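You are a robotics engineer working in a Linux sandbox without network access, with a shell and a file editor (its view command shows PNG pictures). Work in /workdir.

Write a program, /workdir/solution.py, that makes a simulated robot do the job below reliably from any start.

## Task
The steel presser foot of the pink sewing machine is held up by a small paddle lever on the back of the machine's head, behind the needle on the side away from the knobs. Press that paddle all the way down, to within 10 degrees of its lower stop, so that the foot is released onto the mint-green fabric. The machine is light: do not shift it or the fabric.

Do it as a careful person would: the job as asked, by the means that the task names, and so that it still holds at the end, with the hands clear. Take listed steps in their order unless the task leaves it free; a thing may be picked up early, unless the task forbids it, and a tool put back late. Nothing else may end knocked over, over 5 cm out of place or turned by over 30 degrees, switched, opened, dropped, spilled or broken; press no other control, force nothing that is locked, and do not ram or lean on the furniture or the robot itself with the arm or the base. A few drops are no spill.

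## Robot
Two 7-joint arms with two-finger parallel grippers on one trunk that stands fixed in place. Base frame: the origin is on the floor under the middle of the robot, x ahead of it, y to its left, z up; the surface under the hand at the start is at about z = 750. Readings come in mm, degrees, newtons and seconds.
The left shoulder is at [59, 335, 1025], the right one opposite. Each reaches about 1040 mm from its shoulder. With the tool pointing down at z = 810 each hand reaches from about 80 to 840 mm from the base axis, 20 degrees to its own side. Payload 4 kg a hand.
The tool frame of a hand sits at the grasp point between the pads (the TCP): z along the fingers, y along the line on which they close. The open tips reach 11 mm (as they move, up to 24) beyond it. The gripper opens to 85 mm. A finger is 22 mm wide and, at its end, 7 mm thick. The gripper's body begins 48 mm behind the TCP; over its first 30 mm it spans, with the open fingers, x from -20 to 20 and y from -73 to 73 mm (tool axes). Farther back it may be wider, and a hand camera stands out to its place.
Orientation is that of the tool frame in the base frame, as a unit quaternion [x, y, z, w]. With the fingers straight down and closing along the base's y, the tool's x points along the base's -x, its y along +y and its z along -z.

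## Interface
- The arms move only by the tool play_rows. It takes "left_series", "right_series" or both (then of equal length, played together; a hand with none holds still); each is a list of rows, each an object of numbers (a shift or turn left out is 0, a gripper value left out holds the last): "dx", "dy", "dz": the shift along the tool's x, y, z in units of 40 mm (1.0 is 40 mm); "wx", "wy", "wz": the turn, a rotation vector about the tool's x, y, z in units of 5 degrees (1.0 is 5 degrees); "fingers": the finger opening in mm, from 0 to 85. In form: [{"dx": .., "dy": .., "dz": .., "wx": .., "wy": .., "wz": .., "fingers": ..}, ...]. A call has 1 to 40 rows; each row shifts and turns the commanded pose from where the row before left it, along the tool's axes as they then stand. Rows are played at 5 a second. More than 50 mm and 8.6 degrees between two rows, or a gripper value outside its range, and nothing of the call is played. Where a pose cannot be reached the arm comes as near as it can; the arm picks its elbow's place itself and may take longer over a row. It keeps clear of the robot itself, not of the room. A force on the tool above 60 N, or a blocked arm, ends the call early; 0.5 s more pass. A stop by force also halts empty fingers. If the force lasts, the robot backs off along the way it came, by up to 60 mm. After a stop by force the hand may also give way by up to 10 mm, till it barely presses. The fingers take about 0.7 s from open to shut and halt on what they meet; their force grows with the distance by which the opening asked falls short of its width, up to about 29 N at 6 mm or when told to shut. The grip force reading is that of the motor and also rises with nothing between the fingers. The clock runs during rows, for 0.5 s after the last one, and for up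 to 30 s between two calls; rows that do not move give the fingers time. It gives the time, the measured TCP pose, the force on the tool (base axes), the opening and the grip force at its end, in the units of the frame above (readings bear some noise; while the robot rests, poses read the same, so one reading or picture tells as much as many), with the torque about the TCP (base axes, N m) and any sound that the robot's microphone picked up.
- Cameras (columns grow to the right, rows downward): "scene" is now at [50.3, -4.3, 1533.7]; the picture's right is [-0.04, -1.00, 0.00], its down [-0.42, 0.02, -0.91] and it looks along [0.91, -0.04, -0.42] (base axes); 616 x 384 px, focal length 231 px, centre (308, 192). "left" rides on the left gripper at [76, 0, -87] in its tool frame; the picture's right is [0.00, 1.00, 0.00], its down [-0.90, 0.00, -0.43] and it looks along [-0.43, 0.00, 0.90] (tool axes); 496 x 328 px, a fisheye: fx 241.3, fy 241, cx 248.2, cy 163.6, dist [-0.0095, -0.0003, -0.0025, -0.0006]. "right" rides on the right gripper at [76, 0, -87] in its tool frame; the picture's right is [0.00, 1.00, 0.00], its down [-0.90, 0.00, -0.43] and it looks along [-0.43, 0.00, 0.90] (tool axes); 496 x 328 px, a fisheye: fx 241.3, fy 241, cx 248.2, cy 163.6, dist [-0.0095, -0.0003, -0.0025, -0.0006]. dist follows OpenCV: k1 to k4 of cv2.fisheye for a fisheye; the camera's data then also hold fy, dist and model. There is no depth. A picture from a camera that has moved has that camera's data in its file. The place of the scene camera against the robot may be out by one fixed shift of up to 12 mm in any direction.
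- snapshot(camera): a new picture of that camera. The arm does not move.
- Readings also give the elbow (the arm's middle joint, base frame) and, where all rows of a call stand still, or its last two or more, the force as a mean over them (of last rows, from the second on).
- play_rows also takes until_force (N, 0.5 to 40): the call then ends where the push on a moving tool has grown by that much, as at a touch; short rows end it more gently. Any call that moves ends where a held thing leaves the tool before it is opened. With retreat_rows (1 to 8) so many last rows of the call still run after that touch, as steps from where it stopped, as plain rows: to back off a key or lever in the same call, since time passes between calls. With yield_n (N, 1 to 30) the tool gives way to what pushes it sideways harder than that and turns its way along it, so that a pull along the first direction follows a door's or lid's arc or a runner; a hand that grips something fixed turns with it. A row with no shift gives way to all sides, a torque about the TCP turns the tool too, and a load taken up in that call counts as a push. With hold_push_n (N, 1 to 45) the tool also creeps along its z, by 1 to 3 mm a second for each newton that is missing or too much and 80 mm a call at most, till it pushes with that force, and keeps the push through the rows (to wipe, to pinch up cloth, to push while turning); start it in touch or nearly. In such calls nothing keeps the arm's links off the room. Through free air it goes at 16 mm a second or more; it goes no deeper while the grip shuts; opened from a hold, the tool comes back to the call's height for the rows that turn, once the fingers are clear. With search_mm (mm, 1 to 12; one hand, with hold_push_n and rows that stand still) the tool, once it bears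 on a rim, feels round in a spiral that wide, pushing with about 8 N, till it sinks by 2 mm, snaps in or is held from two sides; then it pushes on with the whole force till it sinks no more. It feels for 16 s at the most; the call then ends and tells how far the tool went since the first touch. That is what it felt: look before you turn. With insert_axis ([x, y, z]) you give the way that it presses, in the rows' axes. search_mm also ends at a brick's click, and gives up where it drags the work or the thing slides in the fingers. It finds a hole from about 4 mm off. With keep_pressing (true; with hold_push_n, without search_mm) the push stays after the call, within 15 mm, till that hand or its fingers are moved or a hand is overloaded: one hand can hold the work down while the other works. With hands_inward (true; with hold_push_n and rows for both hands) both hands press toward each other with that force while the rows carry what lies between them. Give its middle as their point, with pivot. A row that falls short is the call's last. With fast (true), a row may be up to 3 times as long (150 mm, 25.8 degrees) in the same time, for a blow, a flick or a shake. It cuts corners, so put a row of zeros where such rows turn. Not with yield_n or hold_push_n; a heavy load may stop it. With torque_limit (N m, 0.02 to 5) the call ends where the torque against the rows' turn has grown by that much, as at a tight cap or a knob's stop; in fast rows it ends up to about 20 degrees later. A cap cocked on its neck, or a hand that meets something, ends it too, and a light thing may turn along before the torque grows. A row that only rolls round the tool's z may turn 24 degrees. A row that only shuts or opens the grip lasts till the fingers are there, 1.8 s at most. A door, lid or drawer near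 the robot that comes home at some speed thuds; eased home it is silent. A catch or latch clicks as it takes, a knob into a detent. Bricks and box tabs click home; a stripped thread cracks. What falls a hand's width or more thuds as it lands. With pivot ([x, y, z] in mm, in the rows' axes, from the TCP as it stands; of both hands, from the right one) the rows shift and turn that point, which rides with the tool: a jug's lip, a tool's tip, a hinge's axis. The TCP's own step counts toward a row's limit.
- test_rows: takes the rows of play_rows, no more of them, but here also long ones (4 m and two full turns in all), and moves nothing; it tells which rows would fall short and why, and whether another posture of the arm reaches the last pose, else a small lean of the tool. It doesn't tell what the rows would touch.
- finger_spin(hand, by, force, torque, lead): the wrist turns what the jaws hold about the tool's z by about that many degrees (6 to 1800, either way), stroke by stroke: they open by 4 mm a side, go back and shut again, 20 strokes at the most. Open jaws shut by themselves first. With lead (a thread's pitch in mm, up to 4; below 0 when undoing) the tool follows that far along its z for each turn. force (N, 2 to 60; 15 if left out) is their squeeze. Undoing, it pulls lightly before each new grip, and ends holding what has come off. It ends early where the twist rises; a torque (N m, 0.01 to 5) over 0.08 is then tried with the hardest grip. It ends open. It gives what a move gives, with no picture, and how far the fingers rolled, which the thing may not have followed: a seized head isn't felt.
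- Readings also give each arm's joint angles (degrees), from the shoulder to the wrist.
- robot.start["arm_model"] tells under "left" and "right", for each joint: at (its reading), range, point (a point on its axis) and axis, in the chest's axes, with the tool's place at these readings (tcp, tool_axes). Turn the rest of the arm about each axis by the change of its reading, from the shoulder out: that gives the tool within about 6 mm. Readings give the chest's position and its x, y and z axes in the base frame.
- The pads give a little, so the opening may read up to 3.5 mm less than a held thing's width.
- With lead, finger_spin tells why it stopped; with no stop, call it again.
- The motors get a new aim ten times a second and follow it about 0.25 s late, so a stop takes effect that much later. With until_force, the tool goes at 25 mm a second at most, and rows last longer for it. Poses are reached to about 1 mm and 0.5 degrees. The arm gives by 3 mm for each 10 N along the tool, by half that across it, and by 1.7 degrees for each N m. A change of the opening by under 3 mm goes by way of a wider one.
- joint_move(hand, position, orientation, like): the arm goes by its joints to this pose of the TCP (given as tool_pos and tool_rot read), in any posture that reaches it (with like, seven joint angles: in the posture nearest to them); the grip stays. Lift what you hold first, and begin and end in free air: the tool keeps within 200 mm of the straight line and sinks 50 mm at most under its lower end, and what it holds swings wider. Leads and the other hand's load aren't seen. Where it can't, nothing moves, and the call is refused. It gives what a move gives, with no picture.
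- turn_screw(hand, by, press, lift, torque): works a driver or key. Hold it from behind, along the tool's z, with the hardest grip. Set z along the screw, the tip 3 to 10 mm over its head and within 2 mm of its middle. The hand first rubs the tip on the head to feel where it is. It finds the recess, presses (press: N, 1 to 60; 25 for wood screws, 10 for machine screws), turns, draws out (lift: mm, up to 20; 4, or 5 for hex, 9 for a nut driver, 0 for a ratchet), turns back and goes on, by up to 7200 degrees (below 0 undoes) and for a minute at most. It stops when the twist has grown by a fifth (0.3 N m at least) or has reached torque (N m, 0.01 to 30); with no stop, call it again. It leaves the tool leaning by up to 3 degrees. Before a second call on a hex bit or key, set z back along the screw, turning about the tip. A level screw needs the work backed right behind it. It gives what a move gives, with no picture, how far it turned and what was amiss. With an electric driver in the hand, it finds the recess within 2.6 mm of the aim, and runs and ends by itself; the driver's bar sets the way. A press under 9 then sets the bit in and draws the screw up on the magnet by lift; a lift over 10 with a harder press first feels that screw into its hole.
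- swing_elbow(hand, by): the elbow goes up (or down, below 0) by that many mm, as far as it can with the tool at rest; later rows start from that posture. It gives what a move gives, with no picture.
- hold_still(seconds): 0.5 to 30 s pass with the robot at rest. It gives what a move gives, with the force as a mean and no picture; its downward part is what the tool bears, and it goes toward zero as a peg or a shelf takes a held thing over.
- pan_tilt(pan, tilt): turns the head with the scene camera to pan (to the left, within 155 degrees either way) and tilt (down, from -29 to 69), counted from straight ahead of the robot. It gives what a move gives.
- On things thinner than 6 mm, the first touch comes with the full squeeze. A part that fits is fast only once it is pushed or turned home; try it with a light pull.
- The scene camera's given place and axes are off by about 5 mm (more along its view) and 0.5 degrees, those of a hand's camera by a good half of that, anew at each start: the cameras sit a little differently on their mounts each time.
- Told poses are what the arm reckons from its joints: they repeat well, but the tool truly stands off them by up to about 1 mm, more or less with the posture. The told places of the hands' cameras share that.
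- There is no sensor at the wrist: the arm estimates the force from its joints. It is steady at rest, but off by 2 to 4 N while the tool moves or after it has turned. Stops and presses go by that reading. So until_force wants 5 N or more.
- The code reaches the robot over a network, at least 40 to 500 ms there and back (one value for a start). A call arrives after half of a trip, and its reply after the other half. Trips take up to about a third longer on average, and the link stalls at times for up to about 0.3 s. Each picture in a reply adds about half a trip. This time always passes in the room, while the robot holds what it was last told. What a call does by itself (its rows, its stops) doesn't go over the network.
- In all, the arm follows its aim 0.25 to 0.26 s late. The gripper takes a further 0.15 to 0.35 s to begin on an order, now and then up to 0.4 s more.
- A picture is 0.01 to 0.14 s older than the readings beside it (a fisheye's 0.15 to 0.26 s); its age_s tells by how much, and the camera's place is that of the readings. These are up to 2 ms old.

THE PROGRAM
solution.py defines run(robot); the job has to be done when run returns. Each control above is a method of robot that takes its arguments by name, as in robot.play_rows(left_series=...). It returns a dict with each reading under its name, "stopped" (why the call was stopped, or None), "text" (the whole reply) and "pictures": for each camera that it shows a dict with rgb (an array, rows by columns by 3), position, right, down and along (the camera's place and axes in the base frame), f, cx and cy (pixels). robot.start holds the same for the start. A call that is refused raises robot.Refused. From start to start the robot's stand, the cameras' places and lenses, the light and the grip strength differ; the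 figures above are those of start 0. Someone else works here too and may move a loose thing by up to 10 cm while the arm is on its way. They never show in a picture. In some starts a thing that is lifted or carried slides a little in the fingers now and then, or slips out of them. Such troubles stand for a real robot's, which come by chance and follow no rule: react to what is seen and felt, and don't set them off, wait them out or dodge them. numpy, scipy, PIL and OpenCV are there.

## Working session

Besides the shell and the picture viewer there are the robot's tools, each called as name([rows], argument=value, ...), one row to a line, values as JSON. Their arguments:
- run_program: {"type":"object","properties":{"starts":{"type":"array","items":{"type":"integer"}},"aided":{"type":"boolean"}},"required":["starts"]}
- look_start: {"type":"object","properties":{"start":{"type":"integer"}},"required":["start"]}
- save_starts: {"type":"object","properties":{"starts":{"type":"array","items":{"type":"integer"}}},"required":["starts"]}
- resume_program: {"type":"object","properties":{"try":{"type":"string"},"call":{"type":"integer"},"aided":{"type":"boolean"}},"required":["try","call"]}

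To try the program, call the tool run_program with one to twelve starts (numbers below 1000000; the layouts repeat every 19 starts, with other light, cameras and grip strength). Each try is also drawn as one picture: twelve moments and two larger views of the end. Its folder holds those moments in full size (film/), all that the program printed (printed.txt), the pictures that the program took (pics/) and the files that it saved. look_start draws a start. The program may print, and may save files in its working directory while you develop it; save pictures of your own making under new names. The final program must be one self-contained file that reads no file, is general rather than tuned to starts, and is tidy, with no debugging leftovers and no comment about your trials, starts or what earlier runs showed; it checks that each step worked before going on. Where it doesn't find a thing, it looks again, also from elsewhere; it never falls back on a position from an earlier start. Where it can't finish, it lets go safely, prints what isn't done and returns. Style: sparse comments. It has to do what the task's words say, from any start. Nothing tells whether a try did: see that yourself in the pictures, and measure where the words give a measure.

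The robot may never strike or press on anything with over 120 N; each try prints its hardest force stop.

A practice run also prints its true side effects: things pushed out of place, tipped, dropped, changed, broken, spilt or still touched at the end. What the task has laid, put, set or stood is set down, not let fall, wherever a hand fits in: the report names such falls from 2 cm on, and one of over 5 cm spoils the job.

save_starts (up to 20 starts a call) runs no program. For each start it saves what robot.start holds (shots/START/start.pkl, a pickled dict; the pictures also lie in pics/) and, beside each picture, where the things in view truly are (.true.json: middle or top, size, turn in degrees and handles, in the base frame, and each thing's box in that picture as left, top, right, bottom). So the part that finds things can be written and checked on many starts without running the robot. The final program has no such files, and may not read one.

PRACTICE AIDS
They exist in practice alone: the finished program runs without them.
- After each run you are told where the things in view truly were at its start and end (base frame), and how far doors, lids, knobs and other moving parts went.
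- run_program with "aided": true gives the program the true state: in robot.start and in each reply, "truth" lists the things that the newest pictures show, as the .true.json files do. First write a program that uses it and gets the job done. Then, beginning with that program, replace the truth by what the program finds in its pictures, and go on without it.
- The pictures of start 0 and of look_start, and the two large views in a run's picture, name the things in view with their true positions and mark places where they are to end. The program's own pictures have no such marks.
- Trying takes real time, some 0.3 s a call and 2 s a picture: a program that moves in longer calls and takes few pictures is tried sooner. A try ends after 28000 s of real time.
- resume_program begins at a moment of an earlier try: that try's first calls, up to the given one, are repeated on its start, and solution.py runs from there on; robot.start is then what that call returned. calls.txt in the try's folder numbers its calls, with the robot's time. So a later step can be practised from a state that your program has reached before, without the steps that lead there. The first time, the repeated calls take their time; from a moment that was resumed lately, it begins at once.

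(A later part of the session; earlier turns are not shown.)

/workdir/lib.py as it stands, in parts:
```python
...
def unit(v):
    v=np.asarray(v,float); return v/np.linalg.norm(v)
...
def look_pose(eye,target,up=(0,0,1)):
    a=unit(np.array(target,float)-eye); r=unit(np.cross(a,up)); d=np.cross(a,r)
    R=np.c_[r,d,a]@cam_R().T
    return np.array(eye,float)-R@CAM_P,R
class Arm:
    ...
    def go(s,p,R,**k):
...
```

run_program(starts=[11], aided=true)

```text
start 11: the program ran to its end; ended at 12 s after 8 calls; force stops 0; side effects: none; picture: runs/002_start11/film.png
truly, at the start (base frame, mm): sewing light button middle [635.0, -142.0, 930.0], slid to -0.0 (shut 0.0, open 2.0); spindle cap middle [617.0, -99.0, 925.0], turned -90.0 degrees; handwheel middle [666.0, -193.0, 908.0], turned to 0.0 degrees (shut 0.0, open 360.0); top thread bobbin middle [625.0, -99.0, 924.0], turned -90.0 degrees; start and stop button middle [621.0, -150.0, 854.0], slid to -0.0 (shut 0.0, open 2.0); thread tension knob middle [616.0, -50.0, 924.0], turned to 135.0 degrees (shut 0.0, open 270.0); lint brush middle [591.0, -266.0, 754.0], turned -82.0 degrees; sewing machine middle [664.0, -71.0, 879.0], turned -90.0 degrees; needle bar middle [670.0, -21.0, 854.0], slid to 0.1 (shut 0.0, open 15.0); bobbin cover middle [634.0, -20.0, 802.0], slid to 0.0 (shut 0.0, open 34.0); presser foot middle [675.0, -21.0, 824.0], slid to 4.5 (shut 0.0, open 7.0); dotted fabric piece middle [661.0, 14.0, 802.0], its own corners [[617.0, 54.0, 792.0], [617.0, -27.0, 804.0], [705.0, -27.0, 804.0], [705.0, 54.0, 790.0]], 96% lying open; fabric offcut middle [775.0, -352.0, 750.0], its own corners [[748.0, -330.0, 750.0], [761.0, -379.0, 750.0], [801.0, -375.0, 750.0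], [789.0, -326.0, 750.0]], 100% lying open
truly, at the end (base frame, mm): presser foot lever middle [720.0, -23.0, 872.0], turned to 54.2 degrees (shut 0.0, open 75.0); floral fabric piece middle [662.0, 15.0, 800.0], its own corners [[618.0, 54.0, 788.0], [618.0, -26.0, 803.0], [706.0, -26.0, 803.0], [706.0, 54.0, 788.0]], 98% lying open; dotted fabric piece middle [661.0, 14.0, 802.0], its own corners [[617.0, 54.0, 792.0], [617.0, -27.0, 804.0], [705.0, -27.0, 804.0], [705.0, 54.0, 790.0]], 96% lying open; needle bar middle [670.0, -21.0, 854.0], slid to 0.1 (shut 0.0, open 15.0); presser foot middle [675.0, -21.0, 824.0], slid to 4.5 (shut 0.0, open 7.0); pin dish middle [730.0, 280.0, 756.0], turned -90.0 degrees; bobbin cover middle [634.0, -20.0, 802.0], slid to 0.0 (shut 0.0, open 34.0); sewing light button middle [635.0, -142.0, 930.0], slid to -0.0 (shut 0.0, open 2.0); thread tension knob middle [616.0, -50.0, 924.0], turned to 135.0 degrees (shut 0.0, open 270.0); pedal cord middle [839.0, 30.0, 753.0]; handwheel middle [666.0, -193.0, 908.0], turned to 0.0 degrees (shut 0.0, open 360.0); start and stop button middle [621.0, -150.0, 854.0], slid to -0.0 (shut 0.0, open 2.0); sewing machine middle [664.0, -71.0, 879.0], turned -90.0 degrees; yellow felt strip middle [783.0, -55.0, 751.0], its own corners [[752.0, 60.0, 751.0], [751.0, -170.0, 751.0], [815.0, -170.0, 751.0], [816.0, 60.0, 751.0]], 100% lying open; empty bobbin middle [729.0, 390.0, 760.0], turned -90.0 degrees; lint brush middle [591.0, -266.0, 754.0], turned -82.0 degrees
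truly, parts that move: sewing light button slides from 0 (shut) to 2 (open) mm: -0 at the start, -0 to -0 on the way, -0 at the end; handwheel turns from 0 (shut) to 360 (open) degrees: 0 at the start, 0 to 0 on the way, 0 at the end; start and stop button slides from 0 (shut) to 2 (open) mm: -0 at the start, -0 to -0 on the way, -0 at the end; thread tension knob turns from 0 (shut) to 270 (open) degrees: 135 at the start, 135 to 135 on the way, 135 at the end; needle bar slides from 0 (shut) to 15 (open) mm: 0.1 at the start, 0.1 to 0.1 on the way, 0.1 at the end; bobbin cover slides from 0 (shut) to 34 (open) mm: 0 at the start, 0 to 0 on the way, 0 at the end; presser foot slides from 0 (shut) to 7 (open) mm: 4.5 at the start, 4.5 to 4.5 on the way, 4.5 at the end; bobbin winder spindle turns from 0 (shut) to 360 (open) degrees: 0 at the start, 0 to 0 on the way, 0 at the end
.0], [617.0, -27.0, 804.0]], 'top_z': 808.0, 'own_corners': [[617.0, 54.0, 792.0], [617.0, -27.0, 804.0], [705.0, -27.0, 804.0], [705.0, 54.0, 790.0]], 'lies_open': 0.96}, {'name': 'needle bar', 'centre': [670.0, -21.0, 854.0], 'moves': 'slides', 'axis': [0.0, 0.0, -1.0], 'now': 0.1, 'shut_open': [0.0, 15.0]}, {'name': 'presser foot', 'centre': [675.0, -21.0, 824.0], 'moves': 'slides', 'axis': [0.0, 0.0, 1.0], 'now': 4.5, 'shut_open': [0.0, 7.0]}, {'name': 'pin dish', 'centre': [730.0, 280.0, 756.0], 'size': [85.0, 60.0, 12.0], 'yaw': -90.0, 'tilt': 0, 'foot_top_z': [750.0, 762.0]}, {'name': 'bobbin cover', 'centre': [634.0, -20.0, 802.0], 'handles': [[615.0, -20.0, 802.0]], 'moves': 'slides', 'axis': [-1.0, 0.0, 0.0], 'now': 0.0, 'shut_open': [0.0, 34.0]}, {'name': 'sewing light button', 'centre': [635.0, -142.0, 930.0], 'handles': [[631.0, -142.0, 931.0]], 'moves': 'slides', 'axis': [0.99, 0.0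, -0.17], 'now': -0.0, 'shut_open': [0.0, 2.0]}, {'name': 'thread tension knob', 'centre': [616.0, -50.0, 924.0], 'handles': [[617.0, -50.0, 923.0]], 'moves': 'turns', 'axis': [0.99, 0.0, -0.17], 'pivot': [635.0, -50.0, 920.0], 'now': 135.0, 'shut_open': [0.0, 270.0]}, {'name': 'pedal cord', 'centre': [839.0, 30.0, 753.0], 'corners': [[930.0, 328.0, 756.0], [930.0, 328.0, 756.0], [730.0, -140.0, 779.0], [836.0, -190.0, 752.0]], 'top_z': 779.0}, {'name': 'handwheel', 'centre': [666.0, -193.0, 908.0], 'handles': [[666.0, -193.0, 908.0]], 'moves': 'turns', 'axis': [0.0, -1.0, 0.0], 'pivot': [666.0, -185.0, 908.0], 'now': 0.0, 'shut_open': [0.0, 360.0]}, {'name': 'start and stop button', 'centre': [621.0, -150.0, 854.0], 'handles': [[618.0, -150.0, 855.0]], 'moves': 'slides', 'axis': [0.99, 0.0, -0.17], 'now': -0.0, 'shut_open': [0.0, 2.0]}, {'name': 'sewing machine', 'centre': [664.0, -71.0, 879.0], 'size': [228.0, 115.0, 258.0], 'yaw': -90.0, 'tilt': 0, 'foot_top_z': [750.0, 1008.0]}, {'name': 'yellow felt strip', 'centre': [783.0, -55.0, 751.0], 'corners': [[815.0, -170.0, 751.0], [816.0, 60.0, 751.0], [752.0, 60.0, 751.0], [751.0, -170.0, 751.0]], 'top_z': 751.0, 'own_corners': [[752.0, 60.0, 751.0], [751.0, -170.0, 751.0], [815.0, -170.0, 751.0], [816.0, 60.0, 751.0]], 'lies_open': 1.0}, {'name': 'empty bobbin', 'centre': [729.0, 390.0, 760.0], 'size': [20.0, 20.0, 11.0], 'yaw': -90.0, 'tilt': 0, 'foot_top_z': [754.0, 765.0]}, {'name': 'lint brush', 'centre': [591.0, -266.0, 754.0], 'size': [92.0, 12.0, 8.0], 'yaw': -82.0, 'tilt': 0, 'foot_top_z': [750.0, 758.0]}]
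```

```bash
cd /workdir/runs/002_start11; ls . pics; cut -c1-600 printed.txt; cat calls.txt | cut -c1-200; python3 -c "
import pickle
v=pickle.load(open('views.pkl','rb'))
for r in v: print([t for t in r['truth'] if 'lever' in t['name']])
import numpy as np,cv2
ims=[cv2.resize(r['pictures']['left']['rgb'],None,fx=2,fy=2,interpolation=cv2.INTER_CUBIC) for r in v]
cv2.imwrite('/workdir/pics/v.png',np.vstack([np.hstack(ims[:2]),np.hstack(ims[2:])])[...,::-1])
"
```

```text
.:
calls.txt
film
film.png
pics
printed.txt
solution.py
views.pkl

pics:
000_left.json
000_left.png
000_right.json
000_right.png
000_scene.json
000_scene.png
003_left.json
003_left.png
005_left.json
005_left.png
008_left.json
008_left.png
010_left.json
010_left.png
<class 'list'>
go [536. 121. 945.] err [-0.3  0.7  0.2] 0.2 [-49.6, 119.9, -92.7, 140.1, -7.7, -48.6, 124.7] [290.0, 618.1, 820.8] [3.7, -3.5, -9.1]
time_s: 5.2
left_tool_pos: [536.0, 121.3, 945.6]
left_tool_rot: [0.667, -0.265, 0.647, 0.259]
left_ft_force: [3.7, -3.5, -9.1]
left_moment: [-1.02, -0.82, -0.27]
left_opening: 85.3
left_grasp_force: 0.0
left_joint angles: [-49.6, 119.9, -92.7, 140.1, -7.7, -48.6, 124.7]
left_elbow: [290.0, 618.1, 820.8]
right_tool_pos: [486.1, -243.5, 1031.4]
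right_tool_rot: [-0.001, 1.0, -0.001, 0.001]
right_ft_force: [0.4, 0.3, -0.6]
right_moment: [0.1, 0.12, 0.07]
right_opening: 85.3
right_grasp_force: 0.0
right_joint angles: [-26.9, 29.8, -61.5, 85.9, 26.4, 79.9, 144.1]
right_elbow: [238.0, -430.0, 1393.0]
left joints allow a turn about the tool's z of: [180.0, -310.0]
chest position: [0.0, -0.0, 1024.8]
chest axes: [[1.0, 0.0, 0.0], [0.0, 1.0, 0.0], [0.0, 0.0, 1.0]]
head pan, tilt: [0.1, 32.5] [] ['stopped', 'text', 'time_s', 'left_tool_pos', 'left_tool_rot', 'left_ft_force', 'left_moment', 'left_opening', 'left_grasp_force', 'left_joint angles', 'left_elbow', 'right_tool_pos', 'right_tool_rot', 'right_ft_force', 'right_moment', 'right_opening', 'right_grasp_force', 'right_joint angles', 'right_elbow', "left joints allow a turn about the tool's z of", 'chest position', 'chest axes', 'head pan, tilt', 'truth', 'pictures']
go [645. 166. 908.] err [-0.1 -0.1 -0.8] 0.4 [-47.3, 100.0, -74.8, 80.2, -16.9, 48.1, 118.9] [333.6, 642.1, 957.0] [3.1, -4.3, -9.7]
go [717. 143. 892.] err [-4.9  1.   0.9] 1.7 [-12.6, 104.3, -76.9, 9.0, -15.8, 104.5, 104.3] [457.0, 429.2, 927.1] [0.8, -3.1, -8.3]
go [766. 103. 902.] err [-53.   40.7  -8.8] 24.0 [-9.3, 104.9, -77.4, 1.6, -16.4, 108.9, 103.0] [461.0, 406.1, 923.1] [1.8, -2.8, -8.1]
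taken
[{'name': 'presser foot lever', 'centre': [720.0, -23.0, 872.0], 'handles': [[727.0, -23.0, 870.0]], 'moves': 'turns', 'axis': [0.0, -1.0, 0.0], 'pivot': [701.0, -23.0, 877.0], 'now': 54.2, 'shut_open': [0.0, 75.0]}, {'name': 'floral fabric piece', 'centre': [662.0, 15.0, 800.0], 'corners': [[706.0, -26.0, 803.0], [706.0, 54.0, 788.0], [618.0, 54.0, 788.0], [618.0, -26.0, 803.0]], 'top_z': 805.0, 'own_corners': [[618.0, 54.0, 788.0], [618.0, -26.0, 803.0], [706.0, -26.0, 803.0], [706.0, 54.0, 788.0]], 'lies_open': 0.98}, {'name': 'dotted fabric piece', 'centre': [661.0, 14.0, 802.0], 'corners'
1 5.2 s play_rows
2 5.4 s snapshot
3 8.0 s play_rows
4 8.3 s snapshot
5 10.3 s play_rows
6 10.6 s snapshot
7 11.8 s play_rows
8 12.1 s snapshot
[]
[{'name': 'presser foot lever', 'centre': [720.0, -23.0, 872.0], 'handles': [[727.0, -23.0, 870.0]], 'moves': 'turns', 'axis': [0.0, -1.0, 0.0], 'pivot': [701.0, -23.0, 877.0], 'now': 54.2, 'shut_open': [0.0, 75.0]}]
[{'name': 'presser foot lever', 'centre': [720.0, -23.0, 872.0], 'handles': [[727.0, -23.0, 870.0]], 'moves': 'turns', 'axis': [0.0, -1.0, 0.0], 'pivot': [701.0, -23.0, 877.0], 'now': 54.2, 'shut_open': [0.0, 75.0]}]
[{'name': 'presser foot lever', 'centre': [720.0, -23.0, 872.0], 'handles': [[727.0, -23.0, 870.0]], 'moves': 'turns', 'axis': [0.0, -1.0, 0.0], 'pivot': [701.0, -23.0, 877.0], 'now': 54.2, 'shut_open': [0.0, 75.0]}]
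```

View /workdir/pics/v.png

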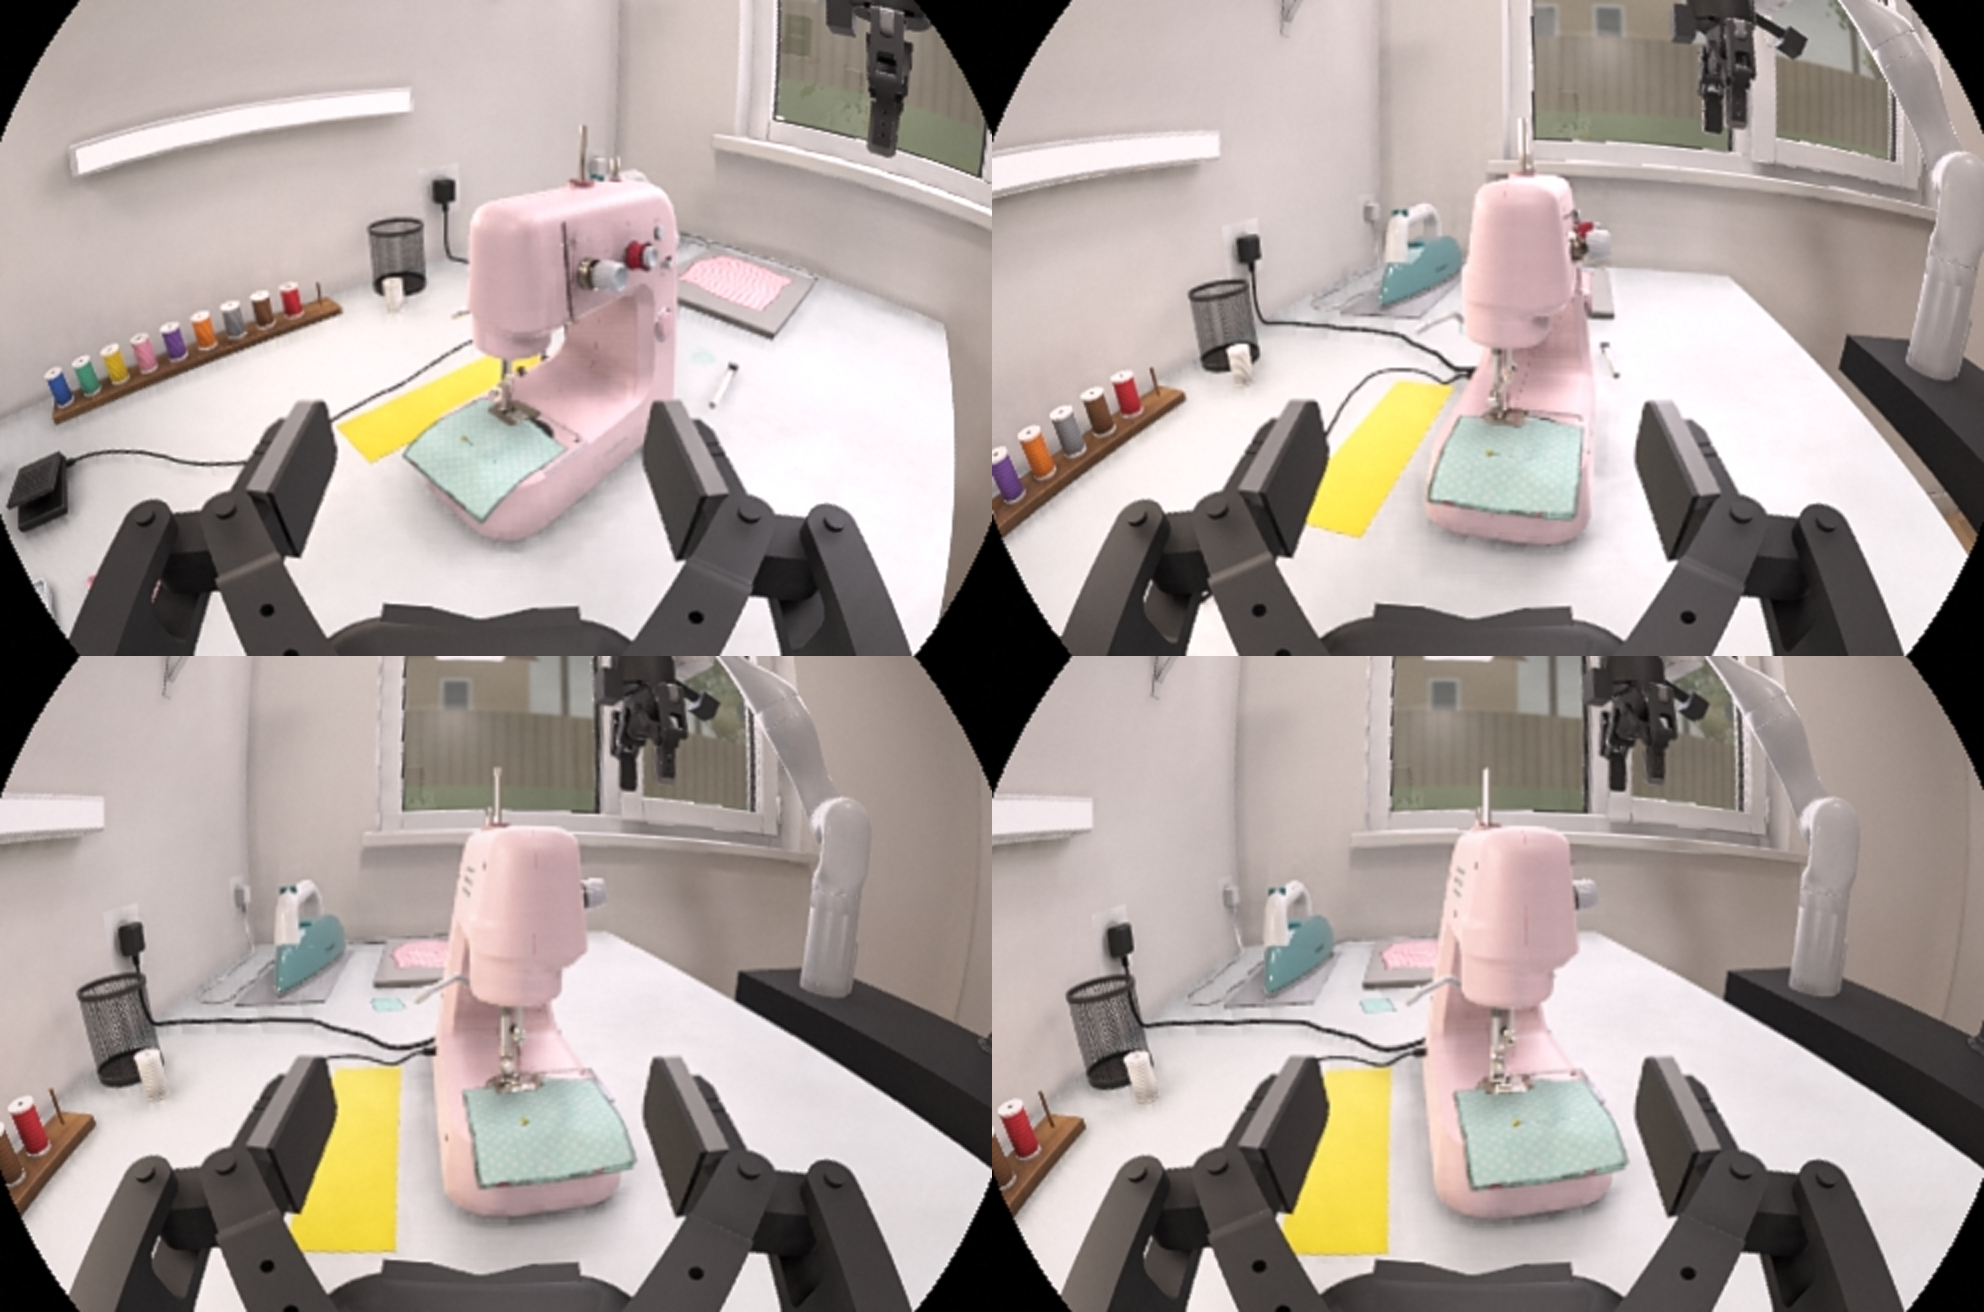

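View /workdir/runs/002_start11/film.png

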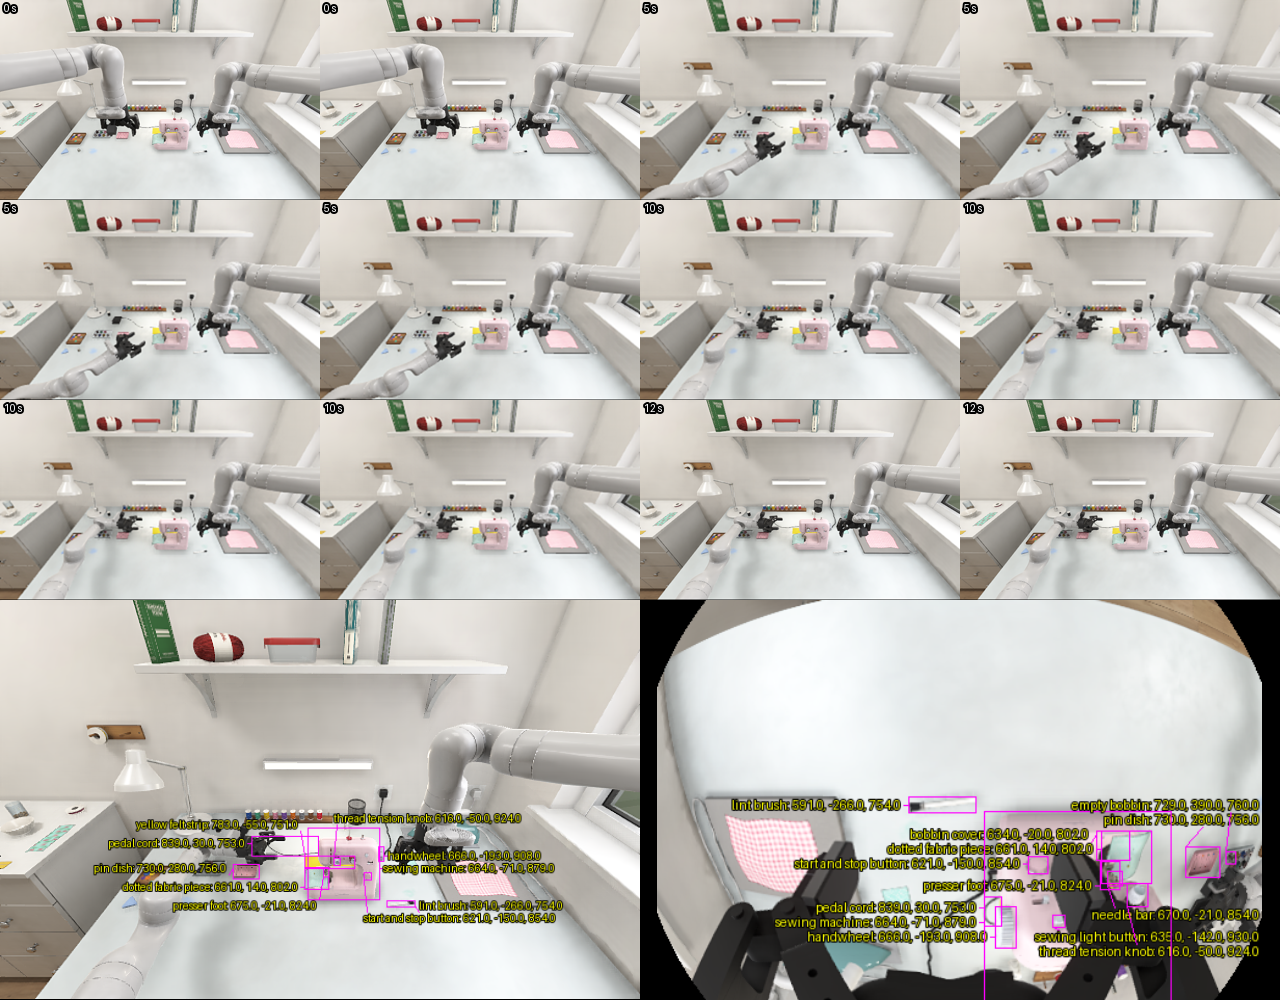

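```bash
cd /workdir; cat >> lib.py <<'E'

from scipy.optimize import least_squares
class Kin:
    def __init__(s,start,h='left'):
        m=start['arm_model'][h]
        C=np.array(start['chest axes'],float); c=np.array(start['chest position'],float)
        s.at=np.array(m['at']); s.rng=np.array(m['range'])
        s.pt=np.array(m['point'])@C+c; s.ax=np.array(m['axis'])@C; s.ax/=np.linalg.norm(s.ax,axis=1)[:,None]
        s.tcp=np.array(m['tcp'])@C+c; s.R=(np.array(m['tool_axes'])@C).T
    def fk(s,q):
        R=np.eye(3); t=np.zeros(3); pts=[]
        Rs=Rot.from_rotvec(s.ax*np.radians(q-s.at)[:,None]).as_matrix()
        for p,Ri in zip(s.pt,Rs):
            pts.append(R@p+t); t=t+R@(p-Ri@p); R=R@Ri
        return R@s.tcp+t,R@s.R,np.array(pts)
    def ik(s,p,R,q0):
        def res(q):
            a,B,pts=s.fk(q)
            return np.r_[a-p,300*Rot.from_matrix(B@R.T).as_rotvec(),0.005*(1500-pts[3,2])]
        lo,hi=s.rng[:,0]+4,s.rng[:,1]-4
        o=least_squares(res,np.clip(q0,lo+1,hi-1),bounds=(lo,hi),max_nfev=80)
        return o.x,np.linalg.norm(o.fun[:6])
def side_R(a,b,roll=0,yaw=0):
    a,b=np.radians([a,b])
    z=np.array([np.sin(a),-np.cos(a)*np.cos(b),-np.cos(a)*np.sin(b)])
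    x=unit(np.array([1.,0,0])-z[0]*z)
    return Rot.from_euler('z',yaw,degrees=True).as_matrix()@np.c_[x,np.cross(z,x),z]@Rot.from_euler('z',roll,degrees=True).as_matrix()
E
cat > b.py <<'E'
from lib import *
st=pickle.load(open('shots/11/start.pkl','rb'))
K=Kin(st)
print(K.fk(np.array([-47.3, 100.0, -74.8, 80.2, -16.9, 48.1, 118.9]))[0])
for tip in ([735,-28,880],[835,-28,880],[835,22,880],[823,-28,845],[820,60,930],[620,200,1000]):
  for a,b in ((10,30),(14,30),(14,15),(14,45)):
    R=side_R(a,b); p=np.array(tip)-24*R[:,2]
    for q7 in (0,):
        q,e=K.ik(p,R,np.array([0,60,0,50,70,90,q7]))
        print(tip,a,b,np.round(q),round(e,1),np.round(K.fk(q)[2][3]))
E
python3 b.py
```

```text
[644.94887977 166.16803269 907.77199468]
[735, -28, 880] 10 30 [  8.  61.   2.  65. -76.  60.  33.] 0.0 [ 425.  286. 1230.]
[735, -28, 880] 14 30 [  8.  58.   2.  72. -81.  56.  39.] 0.0 [ 416.  283. 1244.]
[735, -28, 880] 14 15 [  5.  66.   2.  72. -95.  68.  50.] 0.0 [ 443.  301. 1196.]
[735, -28, 880] 14 45 [ 13.  54.   2.  68. -60.  48.  20.] 0.0 [ 392.  258. 1273.]
[835, -28, 880] 10 30 [  7.  79.   5.  23. -67.  70.   8.] 0.0 [ 471.  288. 1107.]
[835, -28, 880] 14 30 [  7.  73.   3.  37. -70.  63.  16.] 0.0 [ 460.  285. 1148.]
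[835, -28, 880] 14 15 [  4.  79.   3.  37. -87.  69.  27.] 0.0 [ 473.  303. 1103.]
[835, -28, 880] 14 45 [ 11.  70.   4.  30. -50.  62.   1.] 0.0 [ 450.  257. 1165.]
[835, 22, 880] 10 30 [  3.  78.   4.  26. -67.  73.  11.] 0.0 [ 471.  316. 1115.]
[835, 22, 880] 14 30 [  3.  72.   3.  39. -70.  66.  19.] 0.0 [ 460.  314. 1153.]
[835, 22, 880] 14 15 [  0.  79.   3.  38. -86.  72.  27.] 0.0 [ 473.  333. 1105.]
[835, 22, 880] 14 45 [  7.  69.   3.  34. -51.  63.   6.] 0.0 [ 449.  286. 1178.]
[823, -28, 845] 10 30 [  7.  78.   4.  31. -69.  67.  15.] 0.0 [ 469.  287. 1112.]
[823, -28, 845] 14 30 [  7.  74.   3.  42. -73.  60.  23.] 0.0 [ 461.  284. 1144.]
[823, -28, 845] 14 15 [  5.  81.   3.  41. -89.  68.  32.] 0.0 [ 474.  302. 1093.]
[823, -28, 845] 14 45 [ 11.  70.   3.  38. -52.  57.   7.] 0.0 [ 448.  256. 1170.]
[820, 60, 930] 10 30 [ -0.  70.   4.  33. -66.  76.  13.] 0.0 [ 456.  338. 1167.]
[820, 60, 930] 14 30 [ -0.  66.   3.  44. -68.  69.  19.] 0.0 [ 443.  336. 1198.]
[820, 60, 930] 14 15 [ -3.  72.   3.  45. -84.  75.  28.] 0.0 [ 459.  355. 1156.]
[820, 60, 930] 14 45 [  4.  62.   3.  39. -50.  66.   7.] 0.0 [ 432.  307. 1221.]
[620, 200, 1000] 10 30 [-16.  40.   2.  86. -64.  78.  40.] 0.0 [ 318.  409. 1348.]
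[620, 200, 1000] 14 30 [-16.  38.   2.  91. -67.  74.  44.] 0.0 [ 305.  407. 1358.]
[620, 200, 1000] 14 15 [-20.  46.   2.  92. -76.  85.  52.] 0.0 [ 343.  438. 1317.]
[620, 200, 1000] 14 45 [-13.  31.  -1.  89. -52.  64.  32.] 0.0 [ 271.  383. 1385.]
```

```bash
cd /workdir; cat > body.py <<'E'
VIEWS_L=[([-260,60,1050],(0,0,1),[0,0,870]),([-200,180,1050],(0,0,1),[0,20,870]),([-100,220,1050],(1,0,0.3),[0,30,870]),
 ([0,60,1220],(1,0,0),[0,20,870]),([110,60,1200],(1,0,0),[30,30,870]),([130,160,1120],(1,0,0),[30,40,870]),([20,200,1120],(1,0,0),[10,40,870])]
SIDE=[([20,190,940],14,15),([20,170,880],14,0),([80,170,930],5,15),([90,120,920],0,30),([80,90,905],10,25),([80,60,900],10,25),([80,60,900],10,10),([90,50,900],-5,30)]
def plan(C):
    out=[]
    for e,up,t in VIEWS_L: out.append(look_pose(C+e,C+t,up)+(85,))
    for i,(t,a,b) in enumerate(SIDE):
        R=side_R(a,b); out.append((C+t-24*R[:,2],R,85 if i<3 else 0))
    return out
def run(robot):
    T={t['name']:t for t in robot.start['truth']}
    C=np.array(T['presser foot']['centre'])-[11,50,824]
    A=Arm(robot); K=Kin(robot.start)
    out=[]
    for i,(p,R,f) in enumerate(plan(C)):
        q,e=K.ik(p,R,np.array(A.last['left_joint angles']))
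        if abs(f-A.last['left_opening'])>5: A.last=robot.play_rows(left_series=[{'fingers':f}])
        if i<=7:
            try: A.last=robot.joint_move(hand='left',position=list(map(float,p)),orientation=list(map(float,Rot.from_matrix(R).as_quat())),like=list(map(float,q)))
            except robot.Refused as x: print('refused',x); continue
            print(np.round(q),e,A.last['left_joint angles'],A.last['stopped'],A.last['left_tool_pos']-p)
        else: A.go(p,R)
        robot.hold_still(seconds=0.5)
        r=robot.snapshot(camera='left')
        out.append((A.last,r))
    print(r.keys())
    pickle.dump(out,open('views.pkl','wb'))
E
cat lib.py body.py > solution.py
cat > b.py <<'E'
from solution import *
st=pickle.load(open('shots/11/start.pkl','rb'))
K=Kin(st); q=K.at
for p,R,f in plan(np.array([664.,-71,0])):
    q,e=K.ik(p,R,q); print(np.round(p-[664,-71,0]),np.round(R[:,2],2),np.round(q),round(e,1),np.round(K.fk(q)[2][[3,5]]).tolist())
E
python3 b.py
```

```text
[-187.   43.  962.] [ 0.96 -0.22 -0.15] [ 58.  46. -13. 132. -54. -88.   7.] 0.0 [[225.0, 75.0, 1316.0], [179.0, 41.0, 1007.0]]
[-143.  134.  961.] [ 0.77 -0.62 -0.17] [-29.  90. -83. 141.  -4. -71.  89.] 19.7 [[421.0, 546.0, 1029.0], [305.0, 254.0, 1013.0]]
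[-89. 141. 966.] [ 0.72 -0.56 -0.41] [-11.  36. -37. 131.  11. -42. -28.] 0.1 [[296.0, 383.0, 1369.0], [354.0, 245.0, 1093.0]]
[ -31.   47. 1109.] [ 0.43 -0.1  -0.9 ] [ 38.  33.   3.  55.   9.  67. -38.] 0.0 [[246.0, 194.0, 1377.0], [499.0, 8.0, 1387.0]]
[  54.   51. 1099.] [ 0.21 -0.09 -0.97] [  33.   60.  109.    6. -105.  105.  -26.] 27.0 [[378.0, 142.0, 1228.0], [622.0, 24.0, 1387.0]]
[  63.  119. 1035.] [ 0.1  -0.43 -0.9 ] [ 18.  54.  21.  29. -42.  89. -11.] 0.0 [[389.0, 230.0, 1268.0], [696.0, 182.0, 1313.0]]
[ -15.  141. 1027.] [ 0.4  -0.49 -0.77] [ 15.  27.   3.  88. -41.  39.   7.] 0.0 [[248.0, 287.0, 1399.0], [525.0, 223.0, 1266.0]]
[ 14. 212. 946.] [ 0.24 -0.94 -0.25] [-10.  56.   2.  84. -84.  78.  52.] 0.0 [[402.0, 394.0, 1262.0], [603.0, 432.0, 1024.0]]
[ 14. 193. 880.] [ 0.24 -0.97  0.  ] [ -9.  72.   2.  79. -95.  89.  61.] 0.0 [[454.0, 397.0, 1156.0], [603.0, 423.0, 880.0]]
[ 78. 193. 936.] [ 0.09 -0.96 -0.26] [ -7.  69.   2.  53. -78.  86.  32.] 0.0 [[448.0, 383.0, 1178.0], [715.0, 420.0, 1016.0]]
[ 90. 141. 932.] [ 0.   -0.87 -0.5 ] [  0.  69.   3.  38. -64.  83.  15.] 0.0 [[453.0, 334.0, 1176.0], [754.0, 338.0, 1087.0]]
[ 76. 111. 915.] [ 0.17 -0.89 -0.42] [  2.  61.   2.  64. -77.  68.  35.] 0.0 [[430.0, 322.0, 1226.0], [686.0, 317.0, 1044.0]]
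[ 76.  81. 910.] [ 0.17 -0.89 -0.42] [  5.  62.   2.  64. -79.  65.  34.] 0.0 [[431.0, 304.0, 1222.0], [686.0, 287.0, 1039.0]]
[ 76.  83. 904.] [ 0.17 -0.97 -0.17] [  2.  70.   2.  63. -92.  76.  43.] 0.0 [[455.0, 319.0, 1170.0], [686.0, 312.0, 957.0]]
[ 92.  71. 912.] [-0.09 -0.86 -0.5 ] [  6.  79.   6.  18. -66.  88.   4.] 0.0 [[472.0, 294.0, 1103.0], [783.0, 267.0, 1066.0]]
```

```bash
cd /workdir; python3 - <<'E'
s=open('body.py').read()
s=s.replace("([-260,60,1050],(0,0,1),[0,0,870]),([-200,180,1050],(0,0,1),[0,20,870]),([-100,220,1050],(1,0,0.3),[0,30,870])","([-200,40,1150],(0,0,1),[0,0,850]),([-160,160,1130],(1,0,0),[0,20,850]),([-80,240,1070],(1,0,0),[0,30,870])").replace("[110,60,1200]","[110,60,1160]")
open('body.py','w').write(s)
E
cat lib.py body.py > solution.py; python3 b.py | head -8
```

```text
[-164.   33. 1041.] [ 0.85 -0.17 -0.5 ] [  61.   20.    1.  116.   94.   41. -126.] 0.0 [[133.0, 208.0, 1421.0], [238.0, 14.0, 1196.0]]
[-137.  109. 1029.] [ 0.8  -0.27 -0.54] [  43.   13.   -0.  126.  123.   24. -171.] 0.0 [[135.0, 268.0, 1434.0], [281.0, 122.0, 1197.0]]
[-80. 156. 990.] [ 0.66 -0.55 -0.52] [ -33.   42.  -69.  123.  149.   24. -171.] 0.0 [[289.0, 489.0, 1340.0], [381.0, 254.0, 1152.0]]
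[ -31.   47. 1109.] [ 0.43 -0.1  -0.9 ] [  67.   64.  118.   67.   93.  -98. -171.] 31.1 [[224.0, -15.0, 1203.0], [483.0, 37.0, 1373.0]]
[  51.   50. 1061.] [ 0.18 -0.1  -0.98] [  51.   63.  101.   51.   93.  -98. -171.] 76.1 [[309.0, 44.0, 1208.0], [596.0, 71.0, 1331.0]]
[  63.  119. 1035.] [ 0.1  -0.43 -0.9 ] [  35.   59.   78.   48.   92.  -98. -171.] 30.8 [[365.0, 131.0, 1236.0], [666.0, 200.0, 1297.0]]
[ -15.  141. 1027.] [ 0.4  -0.49 -0.77] [  41.   32.   45.   89.  115.  -54. -158.] 0.0 [[234.0, 187.0, 1380.0], [525.0, 222.0, 1266.0]]
[ 14. 212. 946.] [ 0.24 -0.94 -0.25] [ -10.   56.    2.   84.   96.  -78. -128.] 0.0 [[402.0, 394.0, 1262.0], [603.0, 432.0, 1024.0]]
```

run_program(starts=[11], aided=true)

```text
start 11: the program ran to its end; ended at 76 s after 44 calls; force stops 0; side effects: none; picture: runs/003_start11/film.png
truly, at the start (base frame, mm): sewing light button middle [635.0, -142.0, 930.0], slid to -0.0 (shut 0.0, open 2.0); spindle cap middle [617.0, -99.0, 925.0], turned -90.0 degrees; handwheel middle [666.0, -193.0, 908.0], turned to 0.0 degrees (shut 0.0, open 360.0); top thread bobbin middle [625.0, -99.0, 924.0], turned -90.0 degrees; start and stop button middle [621.0, -150.0, 854.0], slid to -0.0 (shut 0.0, open 2.0); thread tension knob middle [616.0, -50.0, 924.0], turned to 135.0 degrees (shut 0.0, open 270.0); lint brush middle [591.0, -266.0, 754.0], turned -82.0 degrees; sewing machine middle [664.0, -71.0, 879.0], turned -90.0 degrees; needle bar middle [670.0, -21.0, 854.0], slid to 0.1 (shut 0.0, open 15.0); bobbin cover middle [634.0, -20.0, 802.0], slid to 0.0 (shut 0.0, open 34.0); presser foot middle [675.0, -21.0, 824.0], slid to 4.5 (shut 0.0, open 7.0); dotted fabric piece middle [661.0, 14.0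, 802.0], its own corners [[617.0, 54.0, 792.0], [617.0, -27.0, 804.0], [705.0, -27.0, 804.0], [705.0, 54.0, 790.0]], 96% lying open; fabric offcut middle [775.0, -352.0, 750.0], its own corners [[748.0, -330.0, 750.0], [761.0, -379.0, 750.0], [801.0, -375.0, 750.0], [789.0, -326.0, 750.0]], 100% lying open
truly, at the end (base frame, mm): presser foot lever middle [720.0, -23.0, 872.0], turned to 54.2 degrees (shut 0.0, open 75.0); needle bar middle [670.0, -21.0, 854.0], slid to 0.1 (shut 0.0, open 15.0); presser foot middle [675.0, -21.0, 824.0], slid to 4.5 (shut 0.0, open 7.0); dotted fabric piece middle [661.0, 14.0, 802.0], its own corners [[617.0, 54.0, 792.0], [617.0, -27.0, 804.0], [705.0, -27.0, 804.0], [705.0, 54.0, 790.0]], 96% lying open; floral fabric piece middle [662.0, 15.0, 800.0], its own corners [[618.0, 54.0, 788.0], [618.0, -26.0, 803.0], [706.0, -26.0, 803.0], [706.0, 54.0, 788.0]], 98% lying open; thread tension knob middle [616.0, -50.0, 924.0], turned to 135.0 degrees (shut 0.0, open 270.0); sewing machine middle [664.0, -71.0, 879.0], turned -90.0 degrees; bobbin cover middle [634.0, -20.0, 802.0], slid to 0.0 (shut 0.0, open 34.0); bobbin winder spindle middle [672.0, -132.0, 974.0], turned to 0.0 degrees (shut 0.0, open 360.0); yellow felt strip middle [783.0, -55.0, 751.0], its own corners [[752.0, 60.0, 751.0], [751.0, -170.0, 751.0], [815.0, -170.0, 751.0], [816.0, 60.0, 751.0]], 100% lying open; pedal cord middle [839.0, 30.0, 753.0]; sewing light button middle [635.0, -142.0, 930.0], slid to -0.0 (shut 0.0, open 2.0); start and stop button middle [621.0, -150.0, 854.0], slid to -0.0 (shut 0.0, open 2.0); handwheel middle [666.0, -193.0, 908.0], turned to 0.0 degrees (shut 0.0, open 360.0); spool of white thread middle [990.0, -120.0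, 771.0], turned -90.0 degrees; lint brush middle [591.0, -266.0, 754.0], turned -82.0 degrees
truly, parts that move: sewing light button slides from 0 (shut) to 2 (open) mm: -0 at the start, -0 to -0 on the way, -0 at the end; handwheel turns from 0 (shut) to 360 (open) degrees: 0 at the start, 0 to 0 on the way, 0 at the end; start and stop button slides from 0 (shut) to 2 (open) mm: -0 at the start, -0 to -0 on the way, -0 at the end; thread tension knob turns from 0 (shut) to 270 (open) degrees: 135 at the start, 135 to 135 on the way, 135 at the end; needle bar slides from 0 (shut) to 15 (open) mm: 0.1 at the start, 0.1 to 0.1 on the way, 0.1 at the end; bobbin cover slides from 0 (shut) to 34 (open) mm: 0 at the start, 0 to 0 on the way, 0 at the end; presser foot slides from 0 (shut) to 7 (open) mm: 4.5 at the start, 4.5 to 4.5 on the way, 4.5 at the end; bobbin winder spindle turns from 0 (shut) to 360 (open) degrees: 0 at the start, 0 to 0 on the way, 0 at the end
[  62.   20.    2.  116.   94.   40. -126.] 0.002984103934289377 [59.9, 20.0, -0.9, 115.8, 94.8, 41.7, -126.2] None [-0.44836087 -0.15032783 -0.15367257]
[  43.   13.   -0.  126.  123.   24. -171.] 0.0005593590849997031 [40.9, 13.5, -2.6, 125.6, 122.3, 25.0, -170.5] None [0.1219053  0.02094733 0.14189467]
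[ -33.   42.  -69.  123.  149.   24. -171.] 0.007124733340481835 [-34.6, 46.9, -74.5, 123.3, 139.8, 27.8, -159.2] None [0.45340145 0.25261873 0.3691607 ]
[ 38.  33.   3.  55.   9.  67. -38.] 0.0028387846834827223 [37.2, 33.3, 2.4, 54.8, 9.1, 67.8, -38.9] None [ 0.26447025  0.23697634 -0.026457  ]
refused it found no way there; nothing moved
[ 14.  54.   4.  28. -27.  86. -14.] 0.014158706923230324 [13.5, 54.1, 2.0, 28.3, -25.0, 86.0, -14.6] None [-0.51790874  0.35900764  0.01459925]
[ 15.  27.   3.  88. -41.  39.   7.] 0.001373739488417535 [14.0, 27.1, 1.8, 88.0, -40.1, 38.9, 6.2] None [0.29435251 0.49702014 0.50784397]
[-10.  56.   2.  84. -84.  78.  52.] 0.007003312045225092 [-9.9, 55.8, 1.5, 83.4, -83.9, 77.8, 51.5] None [ 0.20612549  0.80639117 -0.02714432]
go [678. 122. 880.] err [-0.1 -0.3  0.1] 0.4 [-12.7, 72.0, -5.3, 79.4, -90.0, 83.9, 61.8] [449.1, 423.0, 1155.9] [1.2, -0.6, -8.3]
go [742. 122. 936.] err [-0.1 -0.5 -0.9] 0.3 [-7.2, 68.5, 1.7, 52.7, -77.1, 85.2, 32.2] [448.0, 385.1, 1178.9] [1.4, -0.6, -7.6]
go [754.  70. 932.] err [0.3 0.8 0.2] 0.3 [1.4, 69.1, 7.9, 37.1, -67.7, 85.3, 15.5] [452.9, 326.0, 1174.1] [2.5, 0.4, -6.9]
go [740.  40. 915.] err [-0.1 -1.2  0.2] 0.4 [3.3, 61.6, 4.7, 63.7, -79.1, 69.3, 35.0] [429.9, 313.9, 1224.0] [2.1, 0.0, -6.6]
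go [740.  10. 910.] err [-0.   1.1 -0.5] 0.2 [5.5, 62.0, 3.8, 63.9, -80.2, 66.3, 34.8] [430.9, 300.0, 1222.0] [0.6, -1.1, -7.5]
go [740.  12. 904.] err [-1.  -1.6  0.4] 0.2 [-0.1, 69.9, -4.0, 63.3, -87.9, 72.4, 43.9] [455.1, 336.0, 1169.9] [0.4, -0.8, -6.2]
go [756.  -0. 912.] err [1.1 1.8 0.4] 0.3 [5.8, 79.8, 8.2, 15.8, -67.9, 89.3, 3.1] [472.9, 293.8, 1098.0] [1.1, -0.2, -6.0]
dict_keys(['stopped', 'text', 'taken', 'truth', 'pictures'])
```

```bash
cd /workdir; cat > util.py <<'E'
import numpy as np,cv2,pickle
def sheet(ims,cols,name,s=1):
    ims=[cv2.resize(i,None,fx=s,fy=s,interpolation=cv2.INTER_CUBIC) if s!=1 else i for i in ims]
    while len(ims)%cols: ims.append(ims[0]*0)
    cv2.imwrite(f'/workdir/pics/{name}.png',np.vstack([np.hstack(ims[i:i+cols]) for i in range(0,len(ims),cols)])[...,::-1])
def project(c,P):
    d=np.asarray(P,float)-c['position']; x,y,z=d@c['right'],d@c['down'],d@c['along']
    if c.get('model')=='fisheye':
        r=np.hypot(x,y)+1e-9; t=np.arctan2(r,z); k=c['dist']
        s=t*(1+k[0]*t**2+k[1]*t**4+k[2]*t**6+k[3]*t**8)/r
    else: s=1/z
    return np.stack([c['cx']+c['f']*x*s,c['cy']+c.get('fy',c['f'])*y*s],-1)
def ray(c,uv):
    uv=np.asarray(uv,float).reshape(-1,2)
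    x=(uv[:,0]-c['cx'])/c['f']; y=(uv[:,1]-c['cy'])/c.get('fy',c['f']); z=np.ones(len(x))
    if c.get('model')=='fisheye':
        td=np.hypot(x,y)+1e-9; t=td.copy(); k=c['dist']
        for _ in range(8): t=td/(1+k[0]*t**2+k[1]*t**4+k[2]*t**6+k[3]*t**8)
        x,y,z=x/td*np.sin(t),y/td*np.sin(t),np.cos(t)
    d=x[:,None]*c['right']+y[:,None]*c['down']+z[:,None]*c['along']
    return d/np.linalg.norm(d,axis=1)[:,None]
def ortho(c,O,U,V,ur,vr,s=6,grid=10):
    u=np.arange(ur[0],ur[1],np.sign(ur[1]-ur[0])/s); v=np.arange(vr[0],vr[1],np.sign(vr[1]-vr[0])/s)
    P=np.array(O,float)+u[None,:,None]*np.array(U)+v[:,None,None]*np.array(V)
    uv=project(c,P).astype(np.float32)
    im=cv2.remap(c['rgb'],uv[...,0],uv[...,1],cv2.INTER_CUBIC)
    if grid:
        for a in range(int(np.ceil(min(ur)/grid))*grid,max(ur),grid):
            i=int(abs(a-ur[0])*s); cv2.putText(im,str(a),(i-8,12),0,0.35,(0,0,255),1)
            for b in range(int(np.ceil(min(vr)/grid))*grid,max(vr),grid):
                j=int(abs(b-vr[0])*s); cv2.circle(im,(i,j),1,(0,0,255),-1); cv2.putText(im,str(b),(0,j+4),0,0.35,(0,0,255),1)
    return im
E
python3 -c "
from util import *
v=pickle.load(open('runs/003_start11/views.pkl','rb'))
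sheet([r['pictures']['left']['rgb'] for a,r in v],4,'v')
sheet([ortho(v[i][1]['pictures']['left'],[664,-23,0],[1,0,0],[0,0,1],(90,0),(915,840),7) for i in (7,9,10,11,12,13)],3,'o')
"
```

```text
(no output)
```

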